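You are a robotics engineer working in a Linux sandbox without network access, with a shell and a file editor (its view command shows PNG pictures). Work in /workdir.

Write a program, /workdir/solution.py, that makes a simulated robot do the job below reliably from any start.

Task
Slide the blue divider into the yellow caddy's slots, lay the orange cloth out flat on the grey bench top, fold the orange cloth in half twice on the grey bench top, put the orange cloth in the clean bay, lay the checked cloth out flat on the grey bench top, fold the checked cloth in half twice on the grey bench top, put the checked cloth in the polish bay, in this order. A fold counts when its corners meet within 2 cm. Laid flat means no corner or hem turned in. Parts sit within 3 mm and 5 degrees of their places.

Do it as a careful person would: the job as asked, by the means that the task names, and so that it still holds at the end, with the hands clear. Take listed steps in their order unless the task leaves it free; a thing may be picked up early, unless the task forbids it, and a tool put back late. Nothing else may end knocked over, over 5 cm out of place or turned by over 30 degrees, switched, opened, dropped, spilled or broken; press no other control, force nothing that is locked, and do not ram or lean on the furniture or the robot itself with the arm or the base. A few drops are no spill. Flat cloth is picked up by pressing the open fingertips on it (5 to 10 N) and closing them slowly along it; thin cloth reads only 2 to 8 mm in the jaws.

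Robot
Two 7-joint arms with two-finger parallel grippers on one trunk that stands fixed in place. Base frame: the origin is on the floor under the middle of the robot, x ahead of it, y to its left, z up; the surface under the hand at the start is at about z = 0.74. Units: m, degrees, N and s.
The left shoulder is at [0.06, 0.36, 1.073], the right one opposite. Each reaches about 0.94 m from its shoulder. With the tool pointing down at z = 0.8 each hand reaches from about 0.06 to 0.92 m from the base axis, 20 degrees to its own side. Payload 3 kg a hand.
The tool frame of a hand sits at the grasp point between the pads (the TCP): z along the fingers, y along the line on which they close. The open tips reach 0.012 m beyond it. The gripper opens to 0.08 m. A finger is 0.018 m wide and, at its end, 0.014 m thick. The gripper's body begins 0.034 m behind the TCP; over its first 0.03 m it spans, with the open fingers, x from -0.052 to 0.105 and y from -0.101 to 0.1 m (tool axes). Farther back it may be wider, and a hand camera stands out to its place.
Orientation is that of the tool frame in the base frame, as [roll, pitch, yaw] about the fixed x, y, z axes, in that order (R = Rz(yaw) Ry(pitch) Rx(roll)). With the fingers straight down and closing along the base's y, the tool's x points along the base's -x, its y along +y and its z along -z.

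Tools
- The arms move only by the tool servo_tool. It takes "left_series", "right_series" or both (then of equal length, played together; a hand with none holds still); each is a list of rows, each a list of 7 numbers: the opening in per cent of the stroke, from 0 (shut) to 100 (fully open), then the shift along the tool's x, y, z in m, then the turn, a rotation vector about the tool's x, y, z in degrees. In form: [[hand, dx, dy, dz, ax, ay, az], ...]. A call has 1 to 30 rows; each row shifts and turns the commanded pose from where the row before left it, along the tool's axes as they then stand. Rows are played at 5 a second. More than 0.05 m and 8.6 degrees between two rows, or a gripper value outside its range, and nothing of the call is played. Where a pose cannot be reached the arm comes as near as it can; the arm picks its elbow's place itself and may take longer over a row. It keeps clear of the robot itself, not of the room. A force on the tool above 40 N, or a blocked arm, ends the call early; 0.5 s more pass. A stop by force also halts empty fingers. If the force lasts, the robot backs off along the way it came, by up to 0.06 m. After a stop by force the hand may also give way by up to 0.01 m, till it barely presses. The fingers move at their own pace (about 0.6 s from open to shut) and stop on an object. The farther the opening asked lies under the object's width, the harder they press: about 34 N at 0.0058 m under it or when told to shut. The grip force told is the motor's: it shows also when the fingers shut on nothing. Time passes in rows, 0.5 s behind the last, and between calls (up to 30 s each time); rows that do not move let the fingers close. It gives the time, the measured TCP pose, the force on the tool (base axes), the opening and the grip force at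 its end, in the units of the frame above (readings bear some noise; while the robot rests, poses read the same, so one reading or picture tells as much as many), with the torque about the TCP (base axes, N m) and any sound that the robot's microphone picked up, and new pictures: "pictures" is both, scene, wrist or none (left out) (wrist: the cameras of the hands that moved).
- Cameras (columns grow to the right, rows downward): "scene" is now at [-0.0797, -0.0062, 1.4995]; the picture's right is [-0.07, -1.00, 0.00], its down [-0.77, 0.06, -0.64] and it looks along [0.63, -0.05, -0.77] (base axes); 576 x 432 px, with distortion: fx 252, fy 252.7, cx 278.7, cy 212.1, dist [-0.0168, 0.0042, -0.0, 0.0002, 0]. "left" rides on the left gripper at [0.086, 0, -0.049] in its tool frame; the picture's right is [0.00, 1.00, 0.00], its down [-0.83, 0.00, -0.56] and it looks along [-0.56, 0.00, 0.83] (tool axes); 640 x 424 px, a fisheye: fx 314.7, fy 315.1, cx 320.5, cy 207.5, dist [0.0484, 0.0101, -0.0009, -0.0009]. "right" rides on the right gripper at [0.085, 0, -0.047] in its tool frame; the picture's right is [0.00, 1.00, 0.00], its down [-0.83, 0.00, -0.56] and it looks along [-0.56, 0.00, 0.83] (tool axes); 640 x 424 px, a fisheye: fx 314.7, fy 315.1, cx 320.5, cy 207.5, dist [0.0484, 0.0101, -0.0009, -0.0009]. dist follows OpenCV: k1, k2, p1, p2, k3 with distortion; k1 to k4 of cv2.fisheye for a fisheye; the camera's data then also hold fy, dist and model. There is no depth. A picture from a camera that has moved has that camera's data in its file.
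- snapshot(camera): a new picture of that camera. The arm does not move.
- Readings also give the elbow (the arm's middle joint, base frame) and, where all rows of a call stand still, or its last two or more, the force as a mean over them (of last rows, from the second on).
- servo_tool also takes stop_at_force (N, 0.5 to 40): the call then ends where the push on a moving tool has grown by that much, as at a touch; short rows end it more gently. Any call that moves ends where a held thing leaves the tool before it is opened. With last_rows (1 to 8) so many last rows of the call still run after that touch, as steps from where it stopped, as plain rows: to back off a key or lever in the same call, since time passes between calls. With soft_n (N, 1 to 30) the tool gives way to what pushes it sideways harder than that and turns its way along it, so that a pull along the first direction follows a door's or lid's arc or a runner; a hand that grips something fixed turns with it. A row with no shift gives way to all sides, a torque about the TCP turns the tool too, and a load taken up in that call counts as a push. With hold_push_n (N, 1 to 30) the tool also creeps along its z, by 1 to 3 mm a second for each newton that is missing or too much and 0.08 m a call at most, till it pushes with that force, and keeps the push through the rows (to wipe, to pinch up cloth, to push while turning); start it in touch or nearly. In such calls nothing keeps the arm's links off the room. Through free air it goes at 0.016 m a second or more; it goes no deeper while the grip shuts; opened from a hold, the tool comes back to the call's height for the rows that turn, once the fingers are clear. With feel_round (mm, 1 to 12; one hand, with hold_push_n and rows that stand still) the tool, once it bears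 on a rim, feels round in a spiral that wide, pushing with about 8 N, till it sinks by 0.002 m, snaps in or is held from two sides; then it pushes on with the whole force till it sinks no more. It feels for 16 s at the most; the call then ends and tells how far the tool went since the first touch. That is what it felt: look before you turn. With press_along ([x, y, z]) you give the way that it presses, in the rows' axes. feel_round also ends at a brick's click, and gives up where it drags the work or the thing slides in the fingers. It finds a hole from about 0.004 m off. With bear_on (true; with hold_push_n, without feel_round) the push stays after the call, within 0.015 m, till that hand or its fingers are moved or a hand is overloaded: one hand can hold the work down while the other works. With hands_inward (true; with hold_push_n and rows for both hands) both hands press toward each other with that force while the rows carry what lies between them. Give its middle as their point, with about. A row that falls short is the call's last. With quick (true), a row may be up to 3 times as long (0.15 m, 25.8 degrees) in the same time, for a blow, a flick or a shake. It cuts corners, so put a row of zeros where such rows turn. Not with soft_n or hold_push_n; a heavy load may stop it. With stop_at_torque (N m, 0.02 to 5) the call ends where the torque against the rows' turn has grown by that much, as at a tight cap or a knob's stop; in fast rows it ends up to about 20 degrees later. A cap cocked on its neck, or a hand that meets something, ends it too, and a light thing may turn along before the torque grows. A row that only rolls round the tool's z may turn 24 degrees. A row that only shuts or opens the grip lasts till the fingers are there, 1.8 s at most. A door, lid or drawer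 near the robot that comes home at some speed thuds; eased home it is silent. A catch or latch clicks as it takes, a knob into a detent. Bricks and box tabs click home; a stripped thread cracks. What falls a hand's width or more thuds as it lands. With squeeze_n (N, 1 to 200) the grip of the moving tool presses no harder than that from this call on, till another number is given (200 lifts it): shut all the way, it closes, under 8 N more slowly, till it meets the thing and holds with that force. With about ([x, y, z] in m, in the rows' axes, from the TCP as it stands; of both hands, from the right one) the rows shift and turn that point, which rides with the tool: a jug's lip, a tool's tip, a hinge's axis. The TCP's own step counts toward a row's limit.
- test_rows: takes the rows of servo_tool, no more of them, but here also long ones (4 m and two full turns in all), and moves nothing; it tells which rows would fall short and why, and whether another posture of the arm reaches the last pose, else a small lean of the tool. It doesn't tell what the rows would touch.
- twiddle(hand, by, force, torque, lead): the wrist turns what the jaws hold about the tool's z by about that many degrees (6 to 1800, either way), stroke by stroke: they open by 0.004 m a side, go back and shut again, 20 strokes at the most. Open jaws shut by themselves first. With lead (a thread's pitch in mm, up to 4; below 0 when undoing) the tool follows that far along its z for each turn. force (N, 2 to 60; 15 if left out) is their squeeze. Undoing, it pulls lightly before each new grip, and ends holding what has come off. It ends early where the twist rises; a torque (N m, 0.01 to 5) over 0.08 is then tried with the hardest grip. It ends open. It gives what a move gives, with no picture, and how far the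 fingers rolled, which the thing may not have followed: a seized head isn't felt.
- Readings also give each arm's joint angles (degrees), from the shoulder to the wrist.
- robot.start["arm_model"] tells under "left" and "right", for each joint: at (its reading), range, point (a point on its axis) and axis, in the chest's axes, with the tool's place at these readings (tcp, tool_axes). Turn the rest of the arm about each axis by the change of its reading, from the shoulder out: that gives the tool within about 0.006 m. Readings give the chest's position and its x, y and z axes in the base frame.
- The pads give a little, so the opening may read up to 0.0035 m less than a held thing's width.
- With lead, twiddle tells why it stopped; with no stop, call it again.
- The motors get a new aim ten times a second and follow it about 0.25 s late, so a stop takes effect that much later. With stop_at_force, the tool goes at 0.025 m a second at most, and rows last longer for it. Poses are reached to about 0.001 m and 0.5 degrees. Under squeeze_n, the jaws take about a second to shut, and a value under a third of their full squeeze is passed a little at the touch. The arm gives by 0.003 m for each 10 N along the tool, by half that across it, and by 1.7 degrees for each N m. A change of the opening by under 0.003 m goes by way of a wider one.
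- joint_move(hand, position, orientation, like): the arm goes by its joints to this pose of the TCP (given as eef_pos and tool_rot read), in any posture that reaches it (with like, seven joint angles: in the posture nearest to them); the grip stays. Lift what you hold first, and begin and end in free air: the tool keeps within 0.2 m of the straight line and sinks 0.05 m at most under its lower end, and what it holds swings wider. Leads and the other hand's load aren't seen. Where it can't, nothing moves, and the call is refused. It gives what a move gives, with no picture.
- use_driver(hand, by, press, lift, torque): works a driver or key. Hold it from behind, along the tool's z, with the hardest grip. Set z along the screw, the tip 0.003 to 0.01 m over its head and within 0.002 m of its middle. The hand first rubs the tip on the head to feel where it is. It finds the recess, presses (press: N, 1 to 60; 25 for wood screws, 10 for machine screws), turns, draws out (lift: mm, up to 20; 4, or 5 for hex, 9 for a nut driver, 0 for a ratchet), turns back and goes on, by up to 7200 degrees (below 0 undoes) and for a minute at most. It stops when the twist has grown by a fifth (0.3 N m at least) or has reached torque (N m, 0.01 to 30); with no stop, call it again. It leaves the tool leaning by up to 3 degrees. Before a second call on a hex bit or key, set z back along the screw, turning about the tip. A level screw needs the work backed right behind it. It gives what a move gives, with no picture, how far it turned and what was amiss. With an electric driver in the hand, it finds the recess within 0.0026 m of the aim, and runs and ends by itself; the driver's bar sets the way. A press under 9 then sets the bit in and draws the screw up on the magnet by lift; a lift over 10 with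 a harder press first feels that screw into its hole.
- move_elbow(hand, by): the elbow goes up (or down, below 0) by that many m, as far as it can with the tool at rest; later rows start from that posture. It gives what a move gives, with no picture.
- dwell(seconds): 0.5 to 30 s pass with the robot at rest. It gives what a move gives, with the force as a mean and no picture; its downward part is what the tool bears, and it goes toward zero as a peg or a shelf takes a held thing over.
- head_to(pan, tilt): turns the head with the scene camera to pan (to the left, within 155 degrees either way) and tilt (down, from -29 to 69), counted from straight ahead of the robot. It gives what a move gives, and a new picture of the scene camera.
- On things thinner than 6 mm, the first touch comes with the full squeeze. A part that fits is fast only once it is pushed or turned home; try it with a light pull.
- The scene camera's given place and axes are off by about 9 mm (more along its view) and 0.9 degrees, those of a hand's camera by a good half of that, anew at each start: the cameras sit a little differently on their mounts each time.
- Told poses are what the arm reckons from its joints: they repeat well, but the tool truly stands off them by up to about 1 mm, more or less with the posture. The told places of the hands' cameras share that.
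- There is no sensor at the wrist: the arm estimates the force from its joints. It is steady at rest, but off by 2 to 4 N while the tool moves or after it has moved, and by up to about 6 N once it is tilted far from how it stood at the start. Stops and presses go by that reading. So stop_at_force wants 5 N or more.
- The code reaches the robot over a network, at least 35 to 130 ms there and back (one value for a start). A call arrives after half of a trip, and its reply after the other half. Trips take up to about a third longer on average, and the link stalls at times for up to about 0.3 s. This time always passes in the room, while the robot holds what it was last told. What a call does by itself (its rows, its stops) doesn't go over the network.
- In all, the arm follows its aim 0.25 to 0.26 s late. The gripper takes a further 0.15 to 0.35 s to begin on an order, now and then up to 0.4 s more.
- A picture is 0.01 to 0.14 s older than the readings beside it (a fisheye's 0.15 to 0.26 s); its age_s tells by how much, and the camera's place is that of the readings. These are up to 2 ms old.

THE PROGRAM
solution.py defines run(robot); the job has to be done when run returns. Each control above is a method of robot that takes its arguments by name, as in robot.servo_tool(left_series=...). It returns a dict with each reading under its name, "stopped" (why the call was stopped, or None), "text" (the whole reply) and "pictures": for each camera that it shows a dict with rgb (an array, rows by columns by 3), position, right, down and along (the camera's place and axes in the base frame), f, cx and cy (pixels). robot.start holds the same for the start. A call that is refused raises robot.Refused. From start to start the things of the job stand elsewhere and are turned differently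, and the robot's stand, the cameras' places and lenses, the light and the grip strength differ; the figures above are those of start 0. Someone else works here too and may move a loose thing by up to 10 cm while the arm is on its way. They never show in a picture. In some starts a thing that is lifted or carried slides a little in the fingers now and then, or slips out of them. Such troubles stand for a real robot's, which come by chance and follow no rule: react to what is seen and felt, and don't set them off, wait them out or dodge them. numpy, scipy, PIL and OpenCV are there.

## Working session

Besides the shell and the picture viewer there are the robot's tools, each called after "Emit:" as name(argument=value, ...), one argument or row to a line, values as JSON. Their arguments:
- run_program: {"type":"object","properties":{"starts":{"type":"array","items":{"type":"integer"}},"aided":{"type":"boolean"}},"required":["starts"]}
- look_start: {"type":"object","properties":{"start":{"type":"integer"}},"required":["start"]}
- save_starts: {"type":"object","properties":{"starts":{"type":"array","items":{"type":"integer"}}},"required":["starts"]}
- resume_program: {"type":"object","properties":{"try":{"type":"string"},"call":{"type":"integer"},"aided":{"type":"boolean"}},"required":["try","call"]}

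Start 0 reads:
clock: 0.0
left_eef_pos: [0.543, 0.2934, 0.9866]
left_tool_rot: [180.0, 0.0, -179.9]
left_wrist_force: [0.0, 0.0, 0.0]
left_ft_torque: [0.0, 0.0, 0.0]
left_grip_width: 0.0799
left_gripper_force: 0.1
left_joint angles: [5.3, -3.8, 2.6, 136.5, 0.2, 47.3, 7.8]
left_elbow: [0.121, 0.351, 1.394]
right_eef_pos: [0.6046, -0.2521, 1.0018]
right_tool_rot: [-180.0, 0.0, -180.0]
right_wrist_force: [0.0, 0.0, 0.0]
right_ft_torque: [0.0, 0.0, 0.0]
right_grip_width: 0.0799
right_gripper_force: 0.0
right_joint angles: [6.6, 5.7, 4.7, 122.2, -0.6, 52.2, 11.6]
right_elbow: [0.1719, -0.3401, 1.3791]
chest position: [0.0001, 0.0002, 1.0731]
chest axes: [[1.0, 0.0004, 0.0], [-0.0004, 1.0, 0.0], [0.0, 0.0, 1.0]]
head pan, tilt: [-4.2, 50.6]
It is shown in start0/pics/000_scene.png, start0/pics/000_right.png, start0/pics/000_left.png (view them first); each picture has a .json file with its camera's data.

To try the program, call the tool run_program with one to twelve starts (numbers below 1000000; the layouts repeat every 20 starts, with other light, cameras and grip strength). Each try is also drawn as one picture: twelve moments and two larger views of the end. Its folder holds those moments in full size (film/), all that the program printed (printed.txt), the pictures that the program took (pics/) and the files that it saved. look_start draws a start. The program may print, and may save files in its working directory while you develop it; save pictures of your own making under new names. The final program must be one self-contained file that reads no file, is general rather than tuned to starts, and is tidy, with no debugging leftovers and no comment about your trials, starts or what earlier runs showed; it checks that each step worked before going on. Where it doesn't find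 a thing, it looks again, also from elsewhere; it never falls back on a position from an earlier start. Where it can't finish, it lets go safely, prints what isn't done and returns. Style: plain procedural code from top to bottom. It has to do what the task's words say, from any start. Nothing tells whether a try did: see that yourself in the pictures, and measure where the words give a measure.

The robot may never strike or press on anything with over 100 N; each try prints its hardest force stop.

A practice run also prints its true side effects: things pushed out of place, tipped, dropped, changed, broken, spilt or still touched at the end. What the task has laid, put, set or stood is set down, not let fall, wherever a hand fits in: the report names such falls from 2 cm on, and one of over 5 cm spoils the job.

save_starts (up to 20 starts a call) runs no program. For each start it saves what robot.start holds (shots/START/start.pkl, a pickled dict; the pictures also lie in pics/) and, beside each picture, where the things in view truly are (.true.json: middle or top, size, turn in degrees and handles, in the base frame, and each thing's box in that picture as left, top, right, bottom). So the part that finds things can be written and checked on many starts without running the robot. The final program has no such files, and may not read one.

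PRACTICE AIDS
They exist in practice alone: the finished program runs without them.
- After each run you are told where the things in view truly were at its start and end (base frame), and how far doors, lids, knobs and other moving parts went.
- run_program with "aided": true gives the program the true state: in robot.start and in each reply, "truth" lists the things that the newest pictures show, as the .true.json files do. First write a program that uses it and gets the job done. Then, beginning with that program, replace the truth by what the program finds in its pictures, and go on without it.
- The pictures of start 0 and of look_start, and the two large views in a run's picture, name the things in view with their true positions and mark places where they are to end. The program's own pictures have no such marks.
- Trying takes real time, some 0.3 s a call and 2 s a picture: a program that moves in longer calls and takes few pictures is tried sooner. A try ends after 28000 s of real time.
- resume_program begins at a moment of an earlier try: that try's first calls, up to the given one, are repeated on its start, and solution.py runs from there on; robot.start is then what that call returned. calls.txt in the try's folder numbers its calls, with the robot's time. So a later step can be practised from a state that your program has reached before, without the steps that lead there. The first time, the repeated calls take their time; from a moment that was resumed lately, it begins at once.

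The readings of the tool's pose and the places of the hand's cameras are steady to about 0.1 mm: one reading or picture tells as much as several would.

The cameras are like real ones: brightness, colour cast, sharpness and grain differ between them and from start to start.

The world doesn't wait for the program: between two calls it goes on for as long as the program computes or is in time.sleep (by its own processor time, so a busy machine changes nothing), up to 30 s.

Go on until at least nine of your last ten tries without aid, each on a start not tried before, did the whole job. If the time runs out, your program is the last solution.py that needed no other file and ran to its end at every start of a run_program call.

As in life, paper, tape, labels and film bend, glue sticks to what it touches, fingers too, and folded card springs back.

```bash
cd /workdir; ls -laR . | head -50; cat start0/pics/*.json; nproc; free -g; python3 -c "import sys, numpy, scipy, cv2, PIL; print(sys.version, numpy.__version__, scipy.__version__, cv2.__version__, PIL.__version__)"
```

```text
.:
total 16
drwxr-xr-x  4 agent agent 4096 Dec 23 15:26 .
drwxr-xr-x 22 root  root  4096 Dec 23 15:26 ..
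drwxr-xr-x  2 agent agent 4096 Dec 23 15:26 pics
drwxr-xr-x  3 agent agent 4096 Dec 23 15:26 start0

./pics:
total 8
drwxr-xr-x 2 agent agent 4096 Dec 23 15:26 .
drwxr-xr-x 4 agent agent 4096 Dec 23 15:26 ..

./start0:
total 12
drwxr-xr-x 3 agent agent 4096 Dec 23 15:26 .
drwxr-xr-x 4 agent agent 4096 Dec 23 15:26 ..
drwxr-xr-x 2 agent agent 4096 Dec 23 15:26 pics

./start0/pics:
total 1028
drwxr-xr-x 2 agent agent   4096 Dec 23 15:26 .
drwxr-xr-x 3 agent agent   4096 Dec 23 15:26 ..
-rw-r--r-- 1 agent agent    272 Jan  1  1970 000_left.json
-rw-r--r-- 1 agent agent 321676 Jan  1  1970 000_left.png
-rw-r--r-- 1 agent agent    273 Jan  1  1970 000_right.json
-rw-r--r-- 1 agent agent 349089 Jan  1  1970 000_right.png
-rw-r--r-- 1 agent agent    273 Jan  1  1970 000_scene.json
-rw-r--r-- 1 agent agent 353046 Jan  1  1970 000_scene.png
{"position": [0.4563, 0.2933, 1.036], "right": [-0.0007, 1.0, -0.0011], "down": [0.8259, 0.0012, 0.5637], "along": [0.5637, -0.0005, -0.826], "f": 314.7, "cx": 320.5, "cy": 207.5, "fy": 315.1, "dist": [0.0484, 0.0101, -0.0009, -0.0009], "model": "fisheye", "age_s": 0.168}{"position": [0.5199, -0.2518, 1.0488], "right": [-0.0003, 1.0, -0.0019], "down": [0.826, 0.0013, 0.5636], "along": [0.5636, -0.0014, -0.826], "f": 314.7, "cx": 320.5, "cy": 207.5, "fy": 315.1, "dist": [0.0484, 0.0101, -0.0009, -0.0009], "model": "fisheye", "age_s": 0.211}{"position": [-0.0797, -0.0062, 1.4995], "right": [-0.0725, -0.9974, 0.0], "down": [-0.7705, 0.056, -0.635], "along": [0.6333, -0.046, -0.7725], "f": 252.0, "cx": 278.7, "cy": 212.1, "fy": 252.7, "dist": [-0.0168, 0.0042, -0.0, 0.0002, 0], "model": "radial", "age_s": 0.03}2
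               total        used        free      shared  buff/cache   available
Mem:               3           0           3           0           0           3
Swap:              0           0           0
3.13.15 (main, Aug  5 2026, 12:25:43) [GCC 15.3.0] 2.3.5 1.16.1 4.12.0 12.3.0
```

View /workdir/start0/pics/000_scene.png

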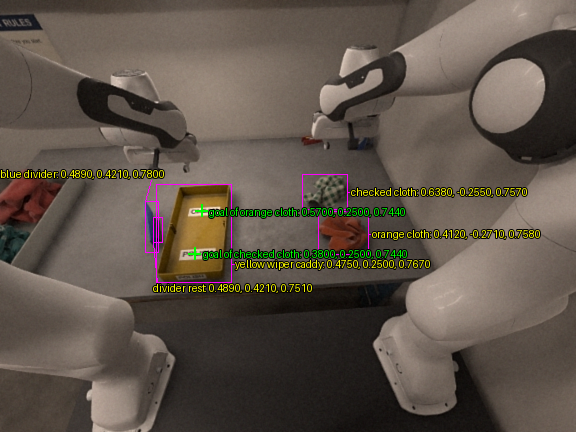

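View /workdir/start0/pics/000_right.png

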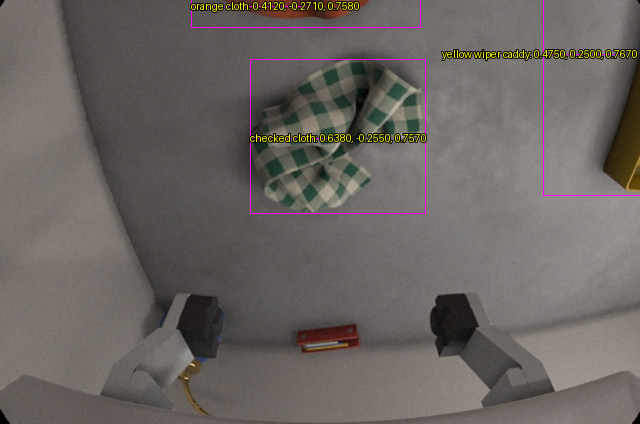

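View /workdir/start0/pics/000_left.png

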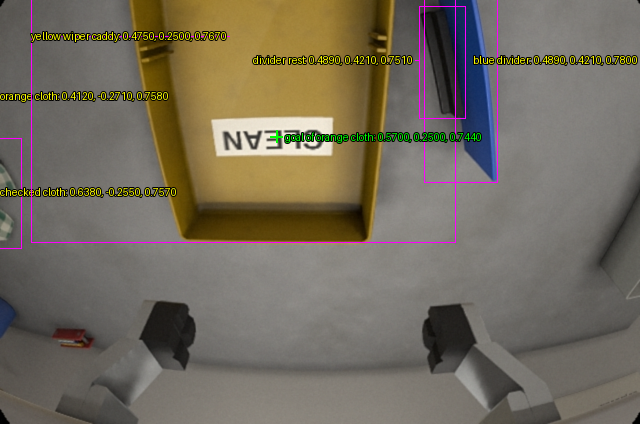

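Emit:
save_starts(
  starts=[0,1,2,3,4,5,6,7,8,9,10,11,12,13,14,15,16,17,18,19],
)

```text
shots/0: start.pkl, pics/000_scene.true.json, pics/000_right.true.json, pics/000_left.true.json
shots/1: start.pkl, pics/000_scene.true.json, pics/000_right.true.json, pics/000_left.true.json
shots/2: start.pkl, pics/000_scene.true.json, pics/000_right.true.json, pics/000_left.true.json
shots/3: start.pkl, pics/000_scene.true.json, pics/000_right.true.json, pics/000_left.true.json
shots/4: start.pkl, pics/000_scene.true.json, pics/000_right.true.json, pics/000_left.true.json
shots/5: start.pkl, pics/000_scene.true.json, pics/000_right.true.json, pics/000_left.true.json
shots/6: start.pkl, pics/000_scene.true.json, pics/000_right.true.json, pics/000_left.true.json
shots/7: start.pkl, pics/000_scene.true.json, pics/000_right.true.json, pics/000_left.true.json
shots/8: start.pkl, pics/000_scene.true.json, pics/000_right.true.json, pics/000_left.true.json
shots/9: start.pkl, pics/000_scene.true.json, pics/000_right.true.json, pics/000_left.true.json
shots/10: start.pkl, pics/000_scene.true.json, pics/000_right.true.json, pics/000_left.true.json
shots/11: start.pkl, pics/000_scene.true.json, pics/000_right.true.json, pics/000_left.true.json
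shots/12: start.pkl, pics/000_scene.true.json, pics/000_right.true.json, pics/000_left.true.json
shots/13: start.pkl, pics/000_scene.true.json, pics/000_right.true.json, pics/000_left.true.json
shots/14: start.pkl, pics/000_scene.true.json, pics/000_right.true.json, pics/000_left.true.json
shots/15: start.pkl, pics/000_scene.true.json, pics/000_right.true.json, pics/000_left.true.json
shots/16: start.pkl, pics/000_scene.true.json, pics/000_right.true.json, pics/000_left.true.json
shots/17: start.pkl, pics/000_scene.true.json, pics/000_right.true.json, pics/000_left.true.json
shots/18: start.pkl, pics/000_scene.true.json, pics/000_right.true.json, pics/000_left.true.json
shots/19: start.pkl, pics/000_scene.true.json, pics/000_right.true.json, pics/000_left.true.json
```

```bash
cd /workdir; ls -R shots/0; cat shots/0/pics/000_scene.true.json; echo; python3 -c "
import pickle
s=pickle.load(open('shots/0/start.pkl','rb'))
for k,v in s.items():
    if k=='pictures':
        for c,p in v.items(): print(c,{a:(b if a!='rgb' else b.shape) for a,b in p.items()})
    else: print(k,':',v)
"; pip list 2>/dev/null; which gcc g++ cc clang
```

```text
shots/0:
pics
start.pkl

shots/0/pics:
000_left.json
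000_left.png
000_left.true.json
000_right.json
000_right.png
000_right.true.json
000_scene.json
000_scene.png
000_scene.true.json
{"time_s": 0.0, "things": [{"name": "blue divider", "centre": [0.489, 0.421, 0.78], "size": [0.004, 0.19, 0.068], "yaw": -70.0, "tilt": 0, "foot_top_z": [0.746, 0.814], "box": [145, 201, 158, 252]}, {"name": "orange cloth", "centre": [0.412, -0.271, 0.758], "corners": [[0.37, -0.321, 0.761], [0.485, -0.351, 0.741], [0.5, -0.215, 0.741], [0.35, -0.206, 0.741]], "top_z": 0.792, "own_corners": [[0.389, -0.289, 0.741], [0.35, -0.206, 0.741], [0.438, -0.183, 0.741], [0.485, -0.351, 0.741]], "lies_open": 0.3, "box": [318, 211, 368, 254]}, {"name": "grey bench top", "top": [0.645, 0.295, 0.74], "size": [1.65, 0.78], "yaw": 90.0}, {"name": "clean bay", "top": [0.57, 0.25, 0.744], "size": [0.178, 0.188], "yaw": -180.0}, {"name": "checked cloth", "centre": [0.638, -0.255, 0.757], "corners": [[0.55, -0.213, 0.752], [0.63, -0.329, 0.744], [0.722, -0.274, 0.741], [0.63, -0.143, 0.744]], "top_z": 0.796, "own_corners": [[0.694, -0.303, 0.744], [0.683, -0.192, 0.743], [0.63, -0.143, 0.744], [0.603, -0.316, 0.745]], "lies_open": 0.27, "box": [302, 174, 347, 209]}, {"name": "polish bay", "top": [0.38, 0.25, 0.744], "size": [0.178, 0.188], "yaw": -180.0}, {"name": "yellow wiper caddy", "centre": [0.475, 0.25, 0.767], "size": [0.38, 0.2, 0.055], "yaw": -180.0, "tilt": 0, "foot_top_z": [0.74, 0.795], "box": [156, 184, 231, 282]}, {"name": "divider rest", "centre": [0.489, 0.421, 0.751], "size": [0.04, 0.1, 0.022], "yaw": -70.0, "tilt": 0, "foot_top_z": [0.74, 0.762], "box": [153, 217, 162, 242]}]}
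stopped : None
text : clock: 0.0
left_eef_pos: [0.543, 0.2934, 0.9866]
left_tool_rot: [180.0, 0.0, -179.9]
left_wrist_force: [0.0, 0.0, 0.0]
left_ft_torque: [0.0, 0.0, 0.0]
left_grip_width: 0.0799
left_gripper_force: 0.1
left_joint angles: [5.3, -3.8, 2.6, 136.5, 0.2, 47.3, 7.8]
left_elbow: [0.121, 0.351, 1.394]
right_eef_pos: [0.6046, -0.2521, 1.0018]
right_tool_rot: [-180.0, 0.0, -180.0]
right_wrist_force: [0.0, 0.0, 0.0]
right_ft_torque: [0.0, 0.0, 0.0]
right_grip_width: 0.0799
right_gripper_force: 0.0
right_joint angles: [6.6, 5.7, 4.7, 122.2, -0.6, 52.2, 11.6]
right_elbow: [0.1719, -0.3401, 1.3791]
chest position: [0.0001, 0.0002, 1.0731]
chest axes: [[1.0, 0.0004, 0.0], [-0.0004, 1.0, 0.0], [0.0, 0.0, 1.0]]
head pan, tilt: [-4.2, 50.6]
clock : 0.0
left_eef_pos : [0.543, 0.2934, 0.9866]
left_tool_rot : [180.0, 0.0, -179.9]
left_wrist_force : [0.0, 0.0, 0.0]
left_ft_torque : [0.0, 0.0, 0.0]
left_grip_width : 0.0799
left_gripper_force : 0.1
left_joint angles : [5.3, -3.8, 2.6, 136.5, 0.2, 47.3, 7.8]
left_elbow : [0.121, 0.351, 1.394]
right_eef_pos : [0.6046, -0.2521, 1.0018]
right_tool_rot : [-180.0, 0.0, -180.0]
right_wrist_force : [0.0, 0.0, 0.0]
right_ft_torque : [0.0, 0.0, 0.0]
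right_grip_width : 0.0799
right_gripper_force : 0.0
right_joint angles : [6.6, 5.7, 4.7, 122.2, -0.6, 52.2, 11.6]
right_elbow : [0.1719, -0.3401, 1.3791]
chest position : [0.0001, 0.0002, 1.0731]
chest axes : [[1.0, 0.0004, 0.0], [-0.0004, 1.0, 0.0], [0.0, 0.0, 1.0]]
head pan, tilt : [-4.2, 50.6]
scene {'position': array([-0.0797, -0.0062,  1.4995]), 'right': array([-0.0725, -0.9974,  0.    ]), 'down': array([-0.7705,  0.056 , -0.635 ]), 'along': array([ 0.6333, -0.046 , -0.7725]), 'f': 252.0, 'cx': 278.7, 'cy': 212.1, 'fy': 252.7, 'dist': array([-0.0168,  0.0042, -0.    ,  0.0002,  0.    ]), 'model': 'radial', 'age_s': 0.03, 'rgb': (432, 576, 3)}
right {'position': array([ 0.5199, -0.2518,  1.0488]), 'right': array([-3.0e-04,  1.0e+00, -1.9e-03]), 'down': array([0.826 , 0.0013, 0.5636]), 'along': array([ 0.5636, -0.0014, -0.826 ]), 'f': 314.7, 'cx': 320.5, 'cy': 207.5, 'fy': 315.1, 'dist': array([ 0.0484,  0.0101, -0.0009, -0.0009]), 'model': 'fisheye', 'age_s': 0.211, 'rgb': (424, 640, 3)}
left {'position': array([0.4563, 0.2933, 1.036 ]), 'right': array([-7.0e-04,  1.0e+00, -1.1e-03]), 'down': array([0.8259, 0.0012, 0.5637]), 'along': array([ 5.637e-01, -5.000e-04, -8.260e-01]), 'f': 314.7, 'cx': 320.5, 'cy': 207.5, 'fy': 315.1, 'dist': array([ 0.0484,  0.0101, -0.0009, -0.0009]), 'model': 'fisheye', 'age_s': 0.168, 'rgb': (424, 640, 3)}
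arm_model : {'left': {'at': [5.28, -3.77, 2.6, 136.52, 0.24, 47.26, 7.76], 'range': [[-164.0, 164.0], [-99.0, 99.0], [-164.0, 164.0], [6.0, 174.0], [-164.0, 164.0], [-33.0, 179.0], [-209.0, 119.0]], 'point': [[0.06, 0.36, 0.0], [0.06, 0.36, 0.0], [0.0393, 0.3619, 0.3153], [0.1209, 0.3506, 0.3207], [0.4557, 0.3049, 0.1207], [0.4557, 0.3049, 0.1207], [0.5429, 0.2931, 0.0136]], 'axis': [[0.0, 0.0, -1.0], [0.092, 0.9958, 0.0], [0.0655, -0.0061, -0.9978], [0.1369, 0.9906, 0.003], [-0.7277, 0.0986, 0.6788], [0.1342, 0.991, -0.0001], [0.0002, 0.0, 1.0]], 'slides': [False, False, False, False, False, False, False], 'tcp': [0.5429, 0.2931, -0.0864], 'tool_axes': [[-1.0, -0.0008, 0.0002], [-0.0008, 1.0, 0.0], [-0.0002, 0.0, -1.0]]}, 'right': {'at': [6.56, 5.68, 4.7, 122.2, -0.61, 52.18, 11.58], 'range': [[-164.0, 164.0], [-99.0, 99.0], [-164.0, 164.0], [6.0, 174.0], [-164.0, 164.0], [-33.0, 179.0], [-209.0, 119.0]], 'point': [[0.06, -0.36, 0.0], [0.06, -0.36, 0.0], [0.091, -0.3564, 0.3145], [0.1716, -0.3404, 0.3063], [0.5183, -0.2701, 0.1358], [0.5183, -0.2701, 0.1358], [0.6044, -0.2524, 0.0287]], 'axis': [[0.0, 0.0, 1.0], [-0.1142, 0.9935, 0.0], [0.0983, 0.0113, 0.9951], [-0.1949, 0.9808, 0.0081], [0.7734, 0.1587, -0.6137], [-0.2013, 0.9795, -0.0003], [-0.0006, -0.0004, -1.0]], 'slides': [False, False, False, False, False, False, False], 'tcp': [0.6044, -0.2524, -0.0713], 'tool_axes': [[-1.0, -0.0005, 0.0006], [-0.0005, 1.0, -0.0004], [-0.0006, -0.0004, -1.0]]}}which: no gcc in (/usr/local/sbin:/usr/local/bin:/usr/sbin:/usr/bin:/sbin:/bin)
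which: no g++ in (/usr/local/sbin:/usr/local/bin:/usr/sbin:/usr/bin:/sbin:/bin)
which: no cc in (/usr/local/sbin:/usr/local/bin:/usr/sbin:/usr/bin:/sbin:/bin)
which: no clang in (/usr/local/sbin:/usr/local/bin:/usr/sbin:/usr/bin:/sbin:/bin)
```

```bash
cd /workdir; mkdir -p view; python3 -c "
import cv2, numpy as np, pickle
ims=[]
for i in range(20):
    s=pickle.load(open(f'shots/{i}/start.pkl','rb'))
    im=s['pictures']['scene']['rgb'][:,:,::-1].copy()
    im=im[100:340,0:500]
    im=im.copy()
    cv2.putText(im,str(i),(5,20),0,0.7,(0,255,0),2)
    ims.append(im)
m=np.vstack([np.hstack(ims[r*4:r*4+4]) for r in range(5)])
cv2.imwrite('view/all.png',m)
"
python3 -c "
import json
for i in range(20):
    t=json.load(open(f'/workdir/shots/{i}/pics/000_scene.true.json'))
    print(i)
    for o in (t if isinstance(t,list) else t.get('things',t)):
        print('   ',o)
" | head -80
```

```text
0
    {'name': 'blue divider', 'centre': [0.489, 0.421, 0.78], 'size': [0.004, 0.19, 0.068], 'yaw': -70.0, 'tilt': 0, 'foot_top_z': [0.746, 0.814], 'box': [145, 201, 158, 252]}
    {'name': 'orange cloth', 'centre': [0.412, -0.271, 0.758], 'corners': [[0.37, -0.321, 0.761], [0.485, -0.351, 0.741], [0.5, -0.215, 0.741], [0.35, -0.206, 0.741]], 'top_z': 0.792, 'own_corners': [[0.389, -0.289, 0.741], [0.35, -0.206, 0.741], [0.438, -0.183, 0.741], [0.485, -0.351, 0.741]], 'lies_open': 0.3, 'box': [318, 211, 368, 254]}
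    {'name': 'grey bench top', 'top': [0.645, 0.295, 0.74], 'size': [1.65, 0.78], 'yaw': 90.0}
    {'name': 'clean bay', 'top': [0.57, 0.25, 0.744], 'size': [0.178, 0.188], 'yaw': -180.0}
    {'name': 'checked cloth', 'centre': [0.638, -0.255, 0.757], 'corners': [[0.55, -0.213, 0.752], [0.63, -0.329, 0.744], [0.722, -0.274, 0.741], [0.63, -0.143, 0.744]], 'top_z': 0.796, 'own_corners': [[0.694, -0.303, 0.744], [0.683, -0.192, 0.743], [0.63, -0.143, 0.744], [0.603, -0.316, 0.745]], 'lies_open': 0.27, 'box': [302, 174, 347, 209]}
    {'name': 'polish bay', 'top': [0.38, 0.25, 0.744], 'size': [0.178, 0.188], 'yaw': -180.0}
    {'name': 'yellow wiper caddy', 'centre': [0.475, 0.25, 0.767], 'size': [0.38, 0.2, 0.055], 'yaw': -180.0, 'tilt': 0, 'foot_top_z': [0.74, 0.795], 'box': [156, 184, 231, 282]}
    {'name': 'divider rest', 'centre': [0.489, 0.421, 0.751], 'size': [0.04, 0.1, 0.022], 'yaw': -70.0, 'tilt': 0, 'foot_top_z': [0.74, 0.762], 'box': [153, 217, 162, 242]}
1
    {'name': 'blue divider', 'centre': [0.526, 0.439, 0.78], 'size': [0.004, 0.19, 0.068], 'yaw': -90.0, 'tilt': 0, 'foot_top_z': [0.746, 0.814], 'box': [143, 206, 166, 256]}
    {'name': 'orange cloth', 'centre': [0.512, -0.271, 0.758], 'corners': [[0.47, -0.321, 0.761], [0.585, -0.351, 0.741], [0.6, -0.215, 0.741], [0.45, -0.206, 0.741]], 'top_z': 0.792, 'own_corners': [[0.489, -0.289, 0.741], [0.45, -0.206, 0.741], [0.538, -0.183, 0.741], [0.585, -0.351, 0.741]], 'lies_open': 0.3, 'box': [314, 210, 359, 248]}
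    {'name': 'grey bench top', 'top': [0.745, 0.295, 0.74], 'size': [1.65, 0.78], 'yaw': 90.0}
    {'name': 'clean bay', 'top': [0.67, 0.25, 0.744], 'size': [0.178, 0.188], 'yaw': -180.0}
    {'name': 'checked cloth', 'centre': [0.738, -0.255, 0.757], 'corners': [[0.65, -0.213, 0.752], [0.73, -0.329, 0.744], [0.822, -0.274, 0.741], [0.73, -0.143, 0.744]], 'top_z': 0.796, 'own_corners': [[0.794, -0.303, 0.744], [0.783, -0.192, 0.743], [0.73, -0.143, 0.744], [0.703, -0.316, 0.745]], 'lies_open': 0.27, 'box': [301, 178, 341, 208]}
    {'name': 'polish bay', 'top': [0.48, 0.25, 0.744], 'size': [0.178, 0.188], 'yaw': -180.0}
    {'name': 'yellow wiper caddy', 'centre': [0.575, 0.25, 0.767], 'size': [0.38, 0.2, 0.055], 'yaw': -180.0, 'tilt': 0, 'foot_top_z': [0.74, 0.795], 'box': [168, 184, 237, 266]}
    {'name': 'divider rest', 'centre': [0.526, 0.439, 0.751], 'size': [0.04, 0.1, 0.022], 'yaw': -90.0, 'tilt': 0, 'foot_top_z': [0.74, 0.762], 'box': [154, 223, 167, 247]}
2
    {'name': 'blue divider', 'centre': [0.589, 0.407, 0.78], 'size': [0.004, 0.19, 0.068], 'yaw': -92.0, 'tilt': 0, 'foot_top_z': [0.746, 0.814], 'box': [120, 200, 142, 255]}
    {'name': 'orange cloth', 'centre': [0.512, -0.271, 0.758], 'corners': [[0.47, -0.321, 0.761], [0.585, -0.351, 0.741], [0.6, -0.215, 0.741], [0.45, -0.206, 0.741]], 'top_z': 0.792, 'own_corners': [[0.489, -0.289, 0.741], [0.45, -0.206, 0.741], [0.538, -0.183, 0.741], [0.585, -0.351, 0.741]], 'lies_open': 0.3, 'box': [301, 205, 349, 246]}
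    {'name': 'grey bench top', 'top': [0.745, 0.295, 0.74], 'size': [1.65, 0.78], 'yaw': 90.0}
    {'name': 'clean bay', 'top': [0.67, 0.25, 0.744], 'size': [0.178, 0.188], 'yaw': -180.0}
    {'name': 'checked cloth', 'centre': [0.738, -0.255, 0.757], 'corners': [[0.65, -0.213, 0.752], [0.73, -0.329, 0.744], [0.822, -0.274, 0.741], [0.73, -0.143, 0.744]], 'top_z': 0.796, 'own_corners': [[0.794, -0.303, 0.744], [0.783, -0.192, 0.743], [0.73, -0.143, 0.744], [0.703, -0.316, 0.745]], 'lies_open': 0.27, 'box': [283, 170, 328, 203]}
    {'name': 'polish bay', 'top': [0.48, 0.25, 0.744], 'size': [0.178, 0.188], 'yaw': -180.0}
    {'name': 'yellow wiper caddy', 'centre': [0.575, 0.25, 0.767], 'size': [0.38, 0.2, 0.055], 'yaw': -180.0, 'tilt': 0, 'foot_top_z': [0.74, 0.795], 'box': [135, 183, 210, 283]}
    {'name': 'divider rest', 'centre': [0.589, 0.407, 0.751], 'size': [0.04, 0.1, 0.022], 'yaw': -92.0, 'tilt': 0, 'foot_top_z': [0.74, 0.762], 'box': [131, 219, 145, 245]}
3
    {'name': 'blue divider', 'centre': [0.602, 0.448, 0.78], 'size': [0.004, 0.19, 0.068], 'yaw': -110.0, 'tilt': 0, 'foot_top_z': [0.746, 0.814], 'box': [126, 194, 165, 242]}
    {'name': 'orange cloth', 'centre': [0.512, -0.271, 0.758], 'corners': [[0.47, -0.321, 0.761], [0.585, -0.351, 0.741], [0.6, -0.215, 0.741], [0.45, -0.206, 0.741]], 'top_z': 0.792, 'own_corners': [[0.488, -0.289, 0.741], [0.45, -0.206, 0.741], [0.538, -0.183, 0.741], [0.585, -0.351, 0.741]], 'lies_open': 0.3, 'box': [316, 210, 364, 251]}
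    {'name': 'grey bench top', 'top': [0.745, 0.295, 0.74], 'size': [1.65, 0.78], 'yaw': 90.0}
    {'name': 'clean bay', 'top': [0.67, 0.25, 0.744], 'size': [0.178, 0.188], 'yaw': 180.0}
    {'name': 'checked cloth', 'centre': [0.738, -0.256, 0.757], 'corners': [[0.65, -0.213, 0.752], [0.729, -0.329, 0.744], [0.822, -0.274, 0.741], [0.73, -0.143, 0.744]], 'top_z': 0.796, 'own_corners': [[0.794, -0.304, 0.744], [0.783, -0.193, 0.743], [0.73, -0.143, 0.744], [0.703, -0.317, 0.745]], 'lies_open': 0.27, 'box': [301, 177, 344, 208]}
    {'name': 'polish bay', 'top': [0.48, 0.25, 0.744], 'size': [0.178, 0.188], 'yaw': 180.0}
    {'name': 'yellow wiper caddy', 'centre': [0.575, 0.25, 0.767], 'size': [0.38, 0.2, 0.055], 'yaw': 180.0, 'tilt': 0, 'foot_top_z': [0.74, 0.795], 'box': [158, 183, 232, 273]}
    {'name': 'divider rest', 'centre': [0.602, 0.448, 0.751], 'size': [0.04, 0.1, 0.022], 'yaw': -110.0, 'tilt': 0, 'foot_top_z': [0.74, 0.762], 'box': [142, 211, 163, 235]}
4
    {'name': 'blue divider', 'centre': [0.44, 0.369, 0.78], 'size': [0.004, 0.19, 0.068], 'yaw': -91.0, 'tilt': 0, 'foot_top_z': [0.746, 0.814], 'box': [131, 220, 151, 276]}
    {'name': 'orange cloth', 'centre': [0.462, -0.321, 0.758], 'corners': [[0.42, -0.371, 0.761], [0.535, -0.401, 0.741], [0.55, -0.265, 0.741], [0.4, -0.256, 0.741]], 'top_z': 0.792, 'own_corners': [[0.439, -0.339, 0.741], [0.4, -0.256, 0.741], [0.488, -0.233, 0.741], [0.535, -0.401, 0.741]], 'lies_open': 0.3, 'box': [299, 201, 341, 237]}
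    {'name': 'grey bench top', 'top': [0.695, 0.245, 0.74], 'size': [1.65, 0.78], 'yaw': 90.0}
    {'name': 'clean bay', 'top': [0.62, 0.2, 0.744], 'size': [0.178, 0.188], 'yaw': -180.0}
    {'name': 'checked cloth', 'centre': [0.688, -0.305, 0.757], 'corners': [[0.6, -0.263, 0.752], [0.68, -0.379, 0.744], [0.772, -0.324, 0.741], [0.68, -0.193, 0.744]], 'top_z': 0.796, 'own_corners': [[0.744, -0.353, 0.744], [0.733, -0.242, 0.743], [0.68, -0.193, 0.744], [0.653, -0.366, 0.745]], 'lies_open': 0.27, 'box': [282, 171, 320, 199]}
    {'name': 'polish bay', 'top': [0.43, 0.2, 0.744], 'size': [0.178, 0.188], 'yaw': -180.0}
    {'name': 'yellow wiper caddy', 'centre': [0.525, 0.2, 0.767], 'size': [0.38, 0.2, 0.055], 'yaw': -180.0, 'tilt': 0, 'foot_top_z': [0.74, 0.795], 'box': [156, 184, 220, 275]}
    {'name': 'divider rest', 'centre': [0.44, 0.369, 0.751], 'size': [0.04, 0.1, 0.022], 'yaw': -91.0, 'tilt': 0, 'foot_top_z': [0.74, 0.762], 'box': [141, 238, 154, 265]}
5
    {'name': 'blue divider', 'centre': [0.511, 0.443, 0.78], 'size': [0.004, 0.19, 0.068], 'yaw': -91.0, 'tilt': 0, 'foot_top_z': [0.746, 0.814], 'box': [121, 194, 147, 252]}
    {'name': 'orange cloth', 'centre': [0.462, -0.271, 0.758], 'corners': [[0.42, -0.321, 0.761], [0.535, -0.351, 0.741], [0.55, -0.215, 0.741], [0.4, -0.206, 0.741]], 'top_z': 0.792, 'own_corners': [[0.439, -0.289, 0.741], [0.4, -0.206, 0.741], [0.488, -0.183, 0.741], [0.535, -0.351, 0.741]], 'lies_open': 0.3, 'box': [320, 204, 372, 248]}
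    {'name': 'grey bench top', 'top': [0.695, 0.295, 0.74], 'size': [1.65, 0.78], 'yaw': 90.0}
    {'name': 'clean bay', 'top': [0.62, 0.25, 0.744], 'size': [0.178, 0.188], 'yaw': -180.0}
    {'name': 'checked cloth', 'centre': [0.688, -0.255, 0.757], 'corners': [[0.6, -0.213, 0.752], [0.68, -0.329, 0.744], [0.772, -0.274, 0.741], [0.68, -0.143, 0.744]], 'top_z': 0.796, 'own_corners': [[0.744, -0.303, 0.744], [0.733, -0.192, 0.743], [0.68, -0.143, 0.744], [0.653, -0.316, 0.745]], 'lies_open': 0.27, 'box': [304, 166, 351, 200]}
    {'name': 'polish bay', 'top': [0.43, 0.25, 0.744], 'size': [0.178, 0.188], 'yaw': -180.0}
    {'name': 'yellow wiper caddy', 'centre': [0.525, 0.25, 0.767], 'size': [0.38, 0.2, 0.055], 'yaw': -180.0, 'tilt': 0, 'foot_top_z': [0.74, 0.795], 'box': [150, 174, 228, 274]}
    {'name': 'divider rest', 'centre': [0.511, 0.443, 0.751], 'size': [0.04, 0.1, 0.022], 'yaw': -91.0, 'tilt': 0, 'foot_top_z': [0.74, 0.762], 'box': [134, 214, 150, 241]}
6
    {'name': 'blue divider', 'centre': [0.488, 0.399, 0.78], 'size': [0.004, 0.19, 0.068], 'yaw': -96.0, 'tilt': 0, 'foot_top_z': [0.746, 0.814], 'box': [107, 202, 139, 268]}
    {'name': 'orange cloth', 'centre': [0.462, -0.271, 0.758], 'corners': [[0.42, -0.321, 0.761], [0.535, -0.351, 0.741], [0.55, -0.215, 0.741], [0.4, -0.206, 0.741]], 'top_z': 0.792, 'own_corners': [[0.439, -0.289, 0.741], [0.4, -0.206, 0.741], [0.488, -0.183, 0.741], [0.535, -0.351, 0.741]], 'lies_open': 0.3, 'box': [319, 205, 376, 254]}
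    {'name': 'grey bench top', 'top': [0.695, 0.295, 0.74], 'size': [1.65, 0.78], 'yaw': 90.0}
    {'name': 'clean bay', 'top': [0.62, 0.25, 0.744], 'size': [0.178, 0.188], 'yaw': -180.0}
    {'name': 'checked cloth', 'centre': [0.688, -0.255, 0.757], 'corners': [[0.6, -0.213, 0.752], [0.68, -0.329, 0.744], [0.772, -0.274, 0.741], [0.68, -0.143, 0.744]], 'top_z': 0.796, 'own_corners': [[0.744, -0.303, 0.744], [0.733, -0.192, 0.743], [0.68, -0.143, 0.744], [0.653, -0.316, 0.745]], 'lies_open': 0.27, 'box': [301, 162, 353, 201]}
    {'name': 'polish bay', 'top': [0.43, 0.25, 0.744], 'size': [0.178, 0.188], 'yaw': -180.0}
    {'name': 'yellow wiper caddy', 'centre': [0.525, 0.25, 0.767], 'size': [0.38, 0.2, 0.055], 'yaw': -180.0, 'tilt': 0, 'foot_top_z': [0.74, 0.795], 'box': [129, 172, 216, 286]}
    {'name': 'divider rest', 'centre': [0.488, 0.399, 0.751], 'size': [0.04, 0.1, 0.022], 'yaw': -96.0, 'tilt': 0, 'foot_top_z': [0.74, 0.762], 'box': [122, 225, 140, 256]}
7
    {'name': 'blue divider', 'centre': [0.537, 0.366, 0.78], 'size': [0.004, 0.19, 0.068], 'yaw': -104.0, 'tilt': 0, 'foot_top_z': [0.746, 0.814], 'box': [138, 195, 170, 251]}
    {'name': 'orange cloth', 'centre': [0.462, -0.321, 0.758], 'corners': [[0.42, -0.371, 0.761], [0.535, -0.401, 0.741], [0.55, -0.265, 0.741], [0.4, -0.256, 0.741]], 'top_z': 0.792, 'own_corners': [[0.439, -0.339, 0.741], [0.4, -0.256, 0.741], [0.488, -0.233, 0.741], [0.535, -0.401, 0.741]], 'lies_open': 0.3, 'box': [327, 201, 377, 243]}
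    {'name': 'grey bench top', 'top': [0.695, 0.245, 0.74], 'size': [1.65, 0.78], 'yaw': 90.0}
    {'name': 'clean bay', 'top': [0.62, 0.2, 0.744], 'size': [0.178, 0.188], 'yaw': -180.0}
    {'name': 'checked cloth', 'centre': [0.688, -0.305, 0.757], 'corners': [[0.6, -0.263, 0.752], [0.68, -0.379, 0.744], [0.772, -0.324, 0.741], [0.68, -0.193, 0.744]], 'top_z': 0.796, 'own_corners': [[0.744, -0.353, 0.744], [0.733, -0.242, 0.743], [0.68, -0.193, 0.744], [0.653, -0.366, 0.745]], 'lies_open': 0.27, 'box': [307, 166, 353, 199]}
    {'name': 'polish bay', 'top': [0.43, 0.2, 0.744], 'size': [0.178, 0.188], 'yaw': -180.0}
    {'name': 'yellow wiper caddy', 'centre': [0.525, 0.2, 0.767], 'size': [0.38, 0.2, 0.055], 'yaw': -180.0, 'tilt': 0, 'foot_top_z': [0.74, 0.795], 'box': [165, 178, 235, 279]}
    {'name': 'divider rest', 'centre': [0.537, 0.366, 0.751], 'size': [0.04, 0.1, 0.022], 'yaw': -104.0, 'tilt': 0, 'foot_top_z': [0.74, 0.762], 'box': [152, 215, 170, 241]}
8
    {'name': 'blue divider', 'centre': [0.445, 0.351, 0.78], 'size': [0.004, 0.19, 0.068], 'yaw': -103.0, 'tilt': 0, 'foot_top_z': [0.746, 0.814], 'box': [107, 214, 142, 282]}
    {'name': 'orange cloth', 'centre': [0.462, -0.321, 0.758], 'corners': [[0.42, -0.371, 0.761], [0.535, -0.401, 0.741], [0.55, -0.265, 0.741], [0.4, -0.256, 0.741]], 'top_z': 0.792, 'own_corners': [[0.439, -0.339, 0.741], [0.4, -0.256, 0.741], [0.488, -0.233, 0.741], [0.535, -0.401, 0.741]], 'lies_open': 0.3, 'box': [312, 192, 366, 237]}
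    {'name': 'grey bench top', 'top': [0.695, 0.245, 0.74], 'size': [1.65, 0.78], 'yaw': 90.0}
    {'name': 'clean bay', 'top': [0.62, 0.2, 0.744], 'size': [0.178, 0.188], 'yaw': -180.0}
    {'name': 'checked cloth', 'centre': [0.688, -0.305, 0.757], 'corners': [[0.6, -0.263, 0.752], [0.68, -0.379, 0.744], [0.772, -0.324, 0.741], [0.68, -0.193, 0.744]], 'top_z': 0.796, 'own_corners': [[0.744, -0.353, 0.744], [0.733, -0.242, 0.743], [0.68, -0.193, 0.744], [0.653, -0.366, 0.745]], 'lies_open': 0.27, 'box': [291, 153, 340, 189]}
    {'name': 'polish bay', 'top': [0.43, 0.2, 0.744], 'size': [0.178, 0.188], 'yaw': -180.0}
    {'name': 'yellow wiper caddy', 'centre': [0.525, 0.2, 0.767], 'size': [0.38, 0.2, 0.055], 'yaw': -180.0, 'tilt': 0, 'foot_top_z': [0.74, 0.795], 'box': [138, 171, 216, 284]}Traceback (most recent call last):
  File "<string>", line 7, in <module>
    print('   ',o)
    ~~~~~^^^^^^^^^
BrokenPipeError: [Errno 32] Broken pipe
```

View /workdir/view/all.png

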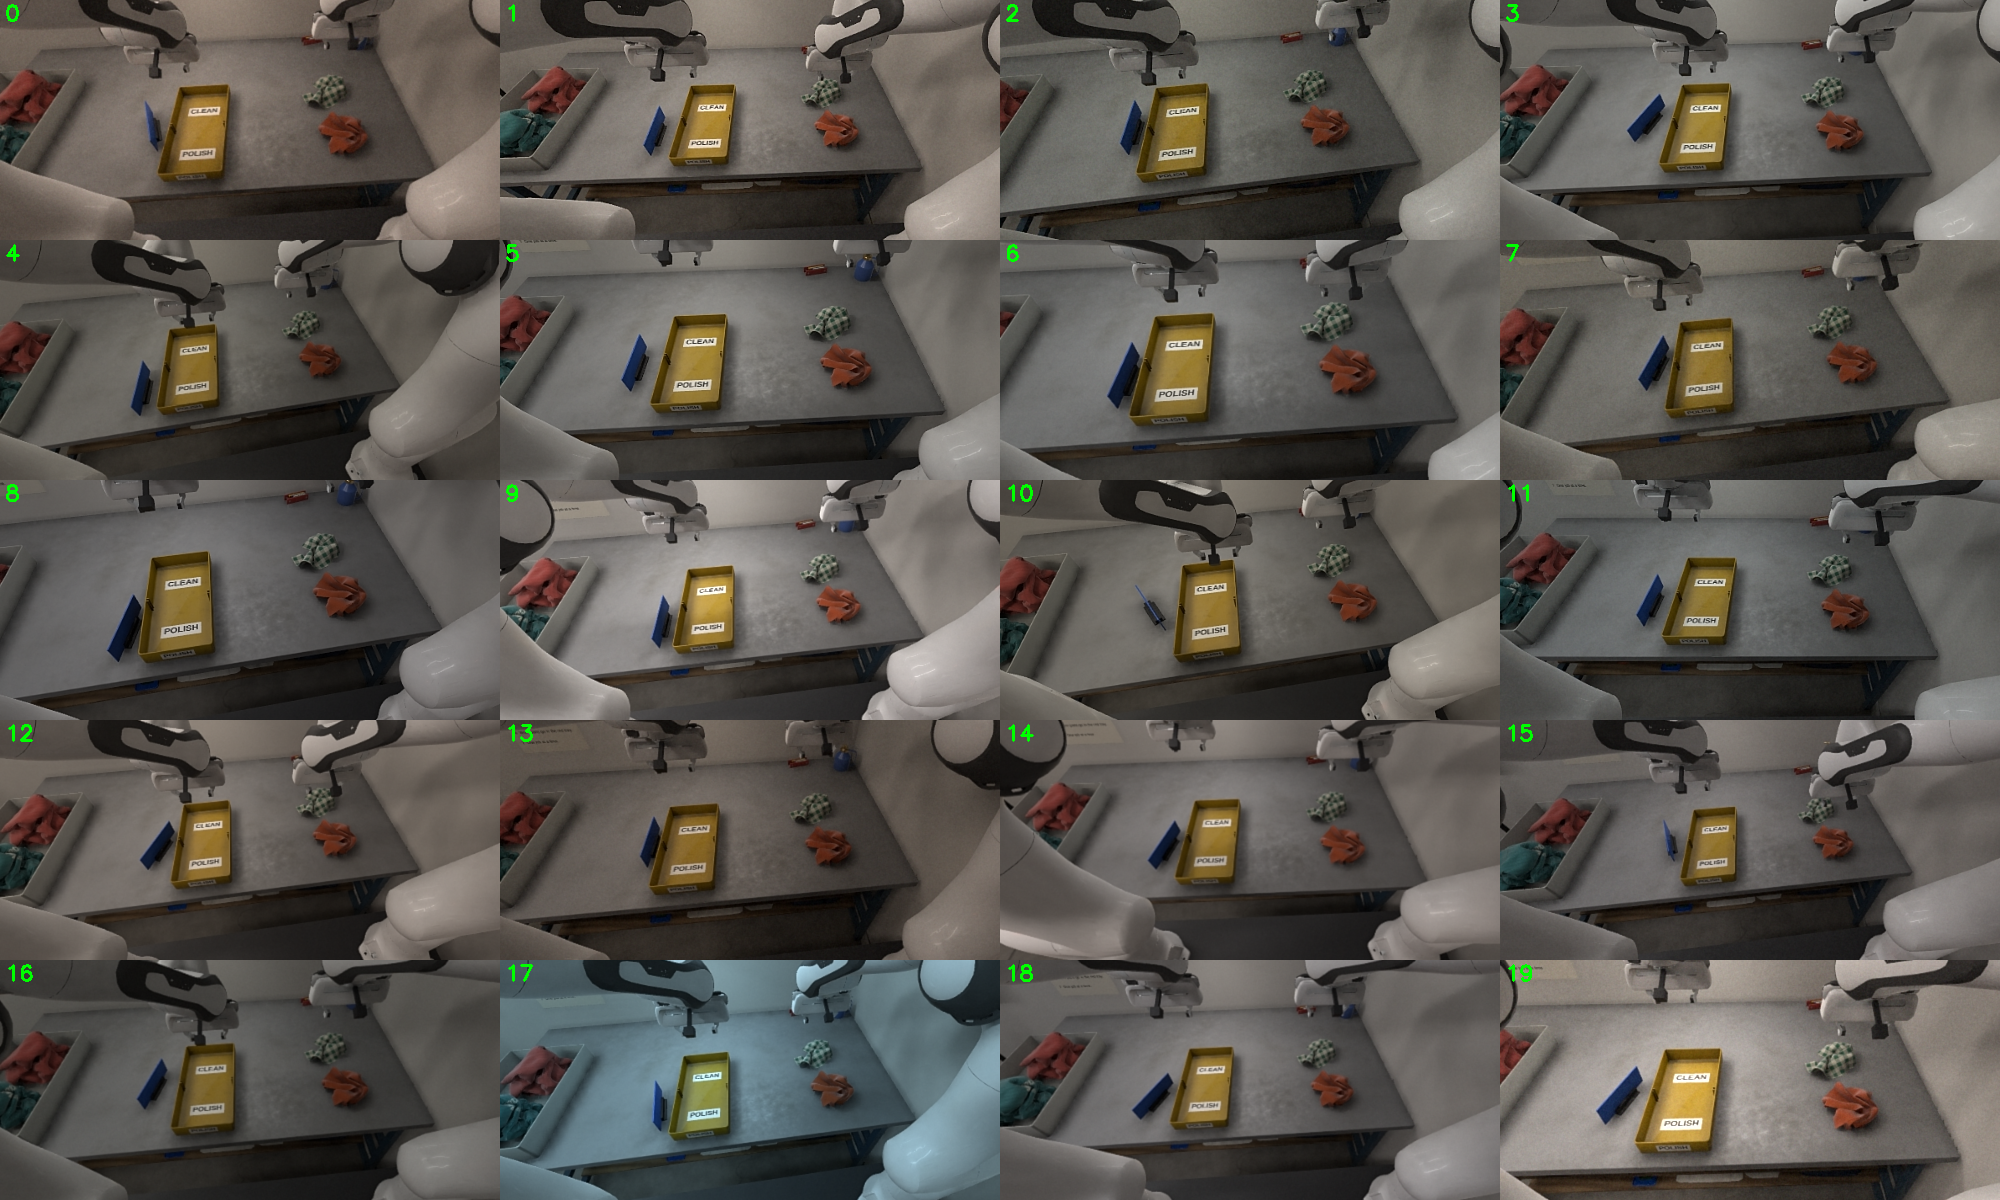

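```bash
cd /workdir; python3 -c "
import json,pickle
for i in range(20):
    t={o['name']:o for o in json.load(open(f'/workdir/shots/{i}/pics/000_scene.true.json'))['things']}
    s=pickle.load(open(f'shots/{i}/start.pkl','rb'))
    b=t['grey bench top']; c=t['yellow wiper caddy']; d=t['blue divider']
    print(i,'bench',b['top'],b['yaw'],'cad',c['centre'][:2],c['yaw'],'clean',t['clean bay']['top'][:2],'div',d['centre'][:2],d['yaw'],'or',t['orange cloth']['centre'][:2],t['orange cloth']['lies_open'],'ch',t['checked cloth']['centre'][:2],t['checked cloth']['lies_open'],'L',s['left_eef_pos'],'R',s['right_eef_pos'],s['head pan, tilt'], round(s['pictures']['scene']['f']), len(t))
"; python3 -m pip list 2>/dev/null; python3 -c "import mujoco" ; python3 -c "import torch"; python3 -c "import numba"; python3 -c "import matplotlib"; python3 -c "import sklearn"; python3 -c "import skimage"
```

```text
0 bench [0.645, 0.295, 0.74] 90.0 cad [0.475, 0.25] -180.0 clean [0.57, 0.25] div [0.489, 0.421] -70.0 or [0.412, -0.271] 0.3 ch [0.638, -0.255] 0.27 L [0.543, 0.2934, 0.9866] R [0.6046, -0.2521, 1.0018] [-4.2, 50.6] 252 8
1 bench [0.745, 0.295, 0.74] 90.0 cad [0.575, 0.25] -180.0 clean [0.67, 0.25] div [0.526, 0.439] -90.0 or [0.512, -0.271] 0.3 ch [0.738, -0.255] 0.27 L [0.4734, 0.2556, 1.0824] R [0.5524, -0.2223, 0.9939] [-2.6, 47.4] 244 8
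2 bench [0.745, 0.295, 0.74] 90.0 cad [0.575, 0.25] -180.0 clean [0.67, 0.25] div [0.589, 0.407] -92.0 or [0.512, -0.271] 0.3 ch [0.738, -0.255] 0.27 L [0.5218, 0.212, 1.0417] R [0.6044, -0.3131, 1.067] [-7.1, 47.2] 276 8
3 bench [0.745, 0.295, 0.74] 90.0 cad [0.575, 0.25] 180.0 clean [0.67, 0.25] div [0.602, 0.448] -110.0 or [0.512, -0.271] 0.3 ch [0.738, -0.256] 0.27 L [0.5691, 0.2068, 1.0203] R [0.6193, -0.2911, 1.0064] [-3.4, 46.5] 260 8
4 bench [0.695, 0.245, 0.74] 90.0 cad [0.525, 0.2] -180.0 clean [0.62, 0.2] div [0.44, 0.369] -91.0 or [0.462, -0.321] 0.3 ch [0.688, -0.305] 0.27 L [0.5251, 0.1282, 0.9927] R [0.6082, -0.2453, 0.9916] [-10.7, 50.3] 230 8
5 bench [0.695, 0.295, 0.74] 90.0 cad [0.525, 0.25] -180.0 clean [0.62, 0.25] div [0.511, 0.443] -91.0 or [0.462, -0.271] 0.3 ch [0.688, -0.255] 0.27 L [0.6208, 0.2337, 1.0762] R [0.6025, -0.2905, 1.0658] [-3.5, 49.7] 273 8
6 bench [0.695, 0.295, 0.74] 90.0 cad [0.525, 0.25] -180.0 clean [0.62, 0.25] div [0.488, 0.399] -96.0 or [0.462, -0.271] 0.3 ch [0.688, -0.255] 0.27 L [0.5815, 0.1917, 0.9908] R [0.5622, -0.2277, 0.9884] [-4.7, 49.5] 306 8
7 bench [0.695, 0.245, 0.74] 90.0 cad [0.525, 0.2] -180.0 clean [0.62, 0.2] div [0.537, 0.366] -104.0 or [0.462, -0.321] 0.3 ch [0.688, -0.305] 0.27 L [0.5793, 0.2485, 0.992] R [0.4792, -0.2909, 1.079] [-6.5, 48.6] 266 8
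8 bench [0.695, 0.245, 0.74] 90.0 cad [0.525, 0.2] -180.0 clean [0.62, 0.2] div [0.445, 0.351] -103.0 or [0.462, -0.321] 0.3 ch [0.688, -0.305] 0.27 L [0.5557, 0.1659, 1.095] R [0.5799, -0.3135, 1.0821] [-8.6, 49.6] 294 8
9 bench [0.695, 0.245, 0.74] 90.0 cad [0.525, 0.2] -180.0 clean [0.62, 0.2] div [0.46, 0.365] -90.0 or [0.462, -0.321] 0.3 ch [0.688, -0.305] 0.27 L [0.6393, 0.2428, 1.0041] R [0.578, -0.3229, 1.0405] [-7.8, 48.4] 237 8
10 bench [0.645, 0.195, 0.74] 90.0 cad [0.475, 0.15] -180.0 clean [0.57, 0.15] div [0.489, 0.349] -58.0 or [0.412, -0.371] 0.3 ch [0.638, -0.355] 0.27 L [0.4792, 0.0734, 0.9965] R [0.5246, -0.2766, 1.032] [-8.2, 51.6] 255 8
11 bench [0.745, 0.295, 0.74] 90.0 cad [0.575, 0.25] 180.0 clean [0.67, 0.25] div [0.551, 0.437] -94.0 or [0.512, -0.271] 0.3 ch [0.738, -0.256] 0.27 L [0.6127, 0.2671, 1.0768] R [0.497, -0.2437, 1.0869] [-1.1, 47.8] 264 8
12 bench [0.695, 0.245, 0.74] 90.0 cad [0.525, 0.2] 180.0 clean [0.62, 0.2] div [0.516, 0.372] -112.0 or [0.462, -0.321] 0.3 ch [0.688, -0.306] 0.27 L [0.5164, 0.1738, 1.0063] R [0.4803, -0.2313, 1.0111] [-7.8, 50.2] 235 8
13 bench [0.745, 0.295, 0.74] 90.0 cad [0.575, 0.25] -180.0 clean [0.67, 0.25] div [0.593, 0.392] -91.0 or [0.512, -0.271] 0.3 ch [0.738, -0.255] 0.27 L [0.5843, 0.2169, 1.0846] R [0.6469, -0.2098, 1.0686] [-6.4, 46.7] 259 8
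14 bench [0.645, 0.295, 0.74] 90.0 cad [0.475, 0.25] -180.0 clean [0.57, 0.25] div [0.442, 0.423] -105.0 or [0.412, -0.271] 0.3 ch [0.638, -0.255] 0.27 L [0.6298, 0.282, 1.0693] R [0.4894, -0.2275, 1.0771] [-2.4, 52.0] 229 8
15 bench [0.745, 0.245, 0.74] 90.0 cad [0.575, 0.2] -180.0 clean [0.67, 0.2] div [0.597, 0.384] -73.0 or [0.512, -0.321] 0.3 ch [0.738, -0.305] 0.27 L [0.5476, 0.2002, 1.0675] R [0.4843, -0.2745, 1.0123] [-7.3, 46.4] 231 8
16 bench [0.695, 0.245, 0.74] 90.0 cad [0.525, 0.2] 180.0 clean [0.62, 0.2] div [0.541, 0.398] -104.0 or [0.462, -0.321] 0.3 ch [0.688, -0.306] 0.27 L [0.5257, 0.1527, 0.9993] R [0.4821, -0.2432, 1.0907] [-6.1, 49.2] 254 8
17 bench [0.695, 0.245, 0.74] 90.0 cad [0.525, 0.2] -180.0 clean [0.62, 0.2] div [0.472, 0.364] -81.0 or [0.462, -0.321] 0.3 ch [0.688, -0.305] 0.27 L [0.534, 0.1495, 1.0515] R [0.6171, -0.2616, 0.9984] [-7.4, 48.5] 230 8
18 bench [0.695, 0.295, 0.74] 90.0 cad [0.525, 0.25] 180.0 clean [0.62, 0.25] div [0.47, 0.441] -116.0 or [0.462, -0.271] 0.3 ch [0.688, -0.256] 0.27 L [0.5488, 0.2823, 1.0899] R [0.5229, -0.193, 1.0917] [-4.2, 48.5] 230 8
19 bench [0.745, 0.295, 0.74] 90.0 cad [0.575, 0.25] -180.0 clean [0.67, 0.25] div [0.572, 0.443] -109.0 or [0.512, -0.271] 0.3 ch [0.738, -0.255] 0.27 L [0.6439, 0.2283, 1.0689] R [0.4922, -0.2293, 1.0734] [-2.0, 44.6] 313 8Traceback (most recent call last):
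  File "<string>", line 1, in <module>
    import torch
ModuleNotFoundError: No module named 'torch'
Traceback (most recent call last):
  File "<string>", line 1, in <module>
    import numba
ModuleNotFoundError: No module named 'numba'
Traceback (most recent call last):
  File "<string>", line 1, in <module>
    import matplotlib
ModuleNotFoundError: No module named 'matplotlib'
Traceback (most recent call last):
  File "<string>", line 1, in <module>
    import sklearn
ModuleNotFoundError: No module named 'sklearn'
Traceback (most recent call last):
  File "<string>", line 1, in <module>
    import skimage
ModuleNotFoundError: No module named 'skimage'
```

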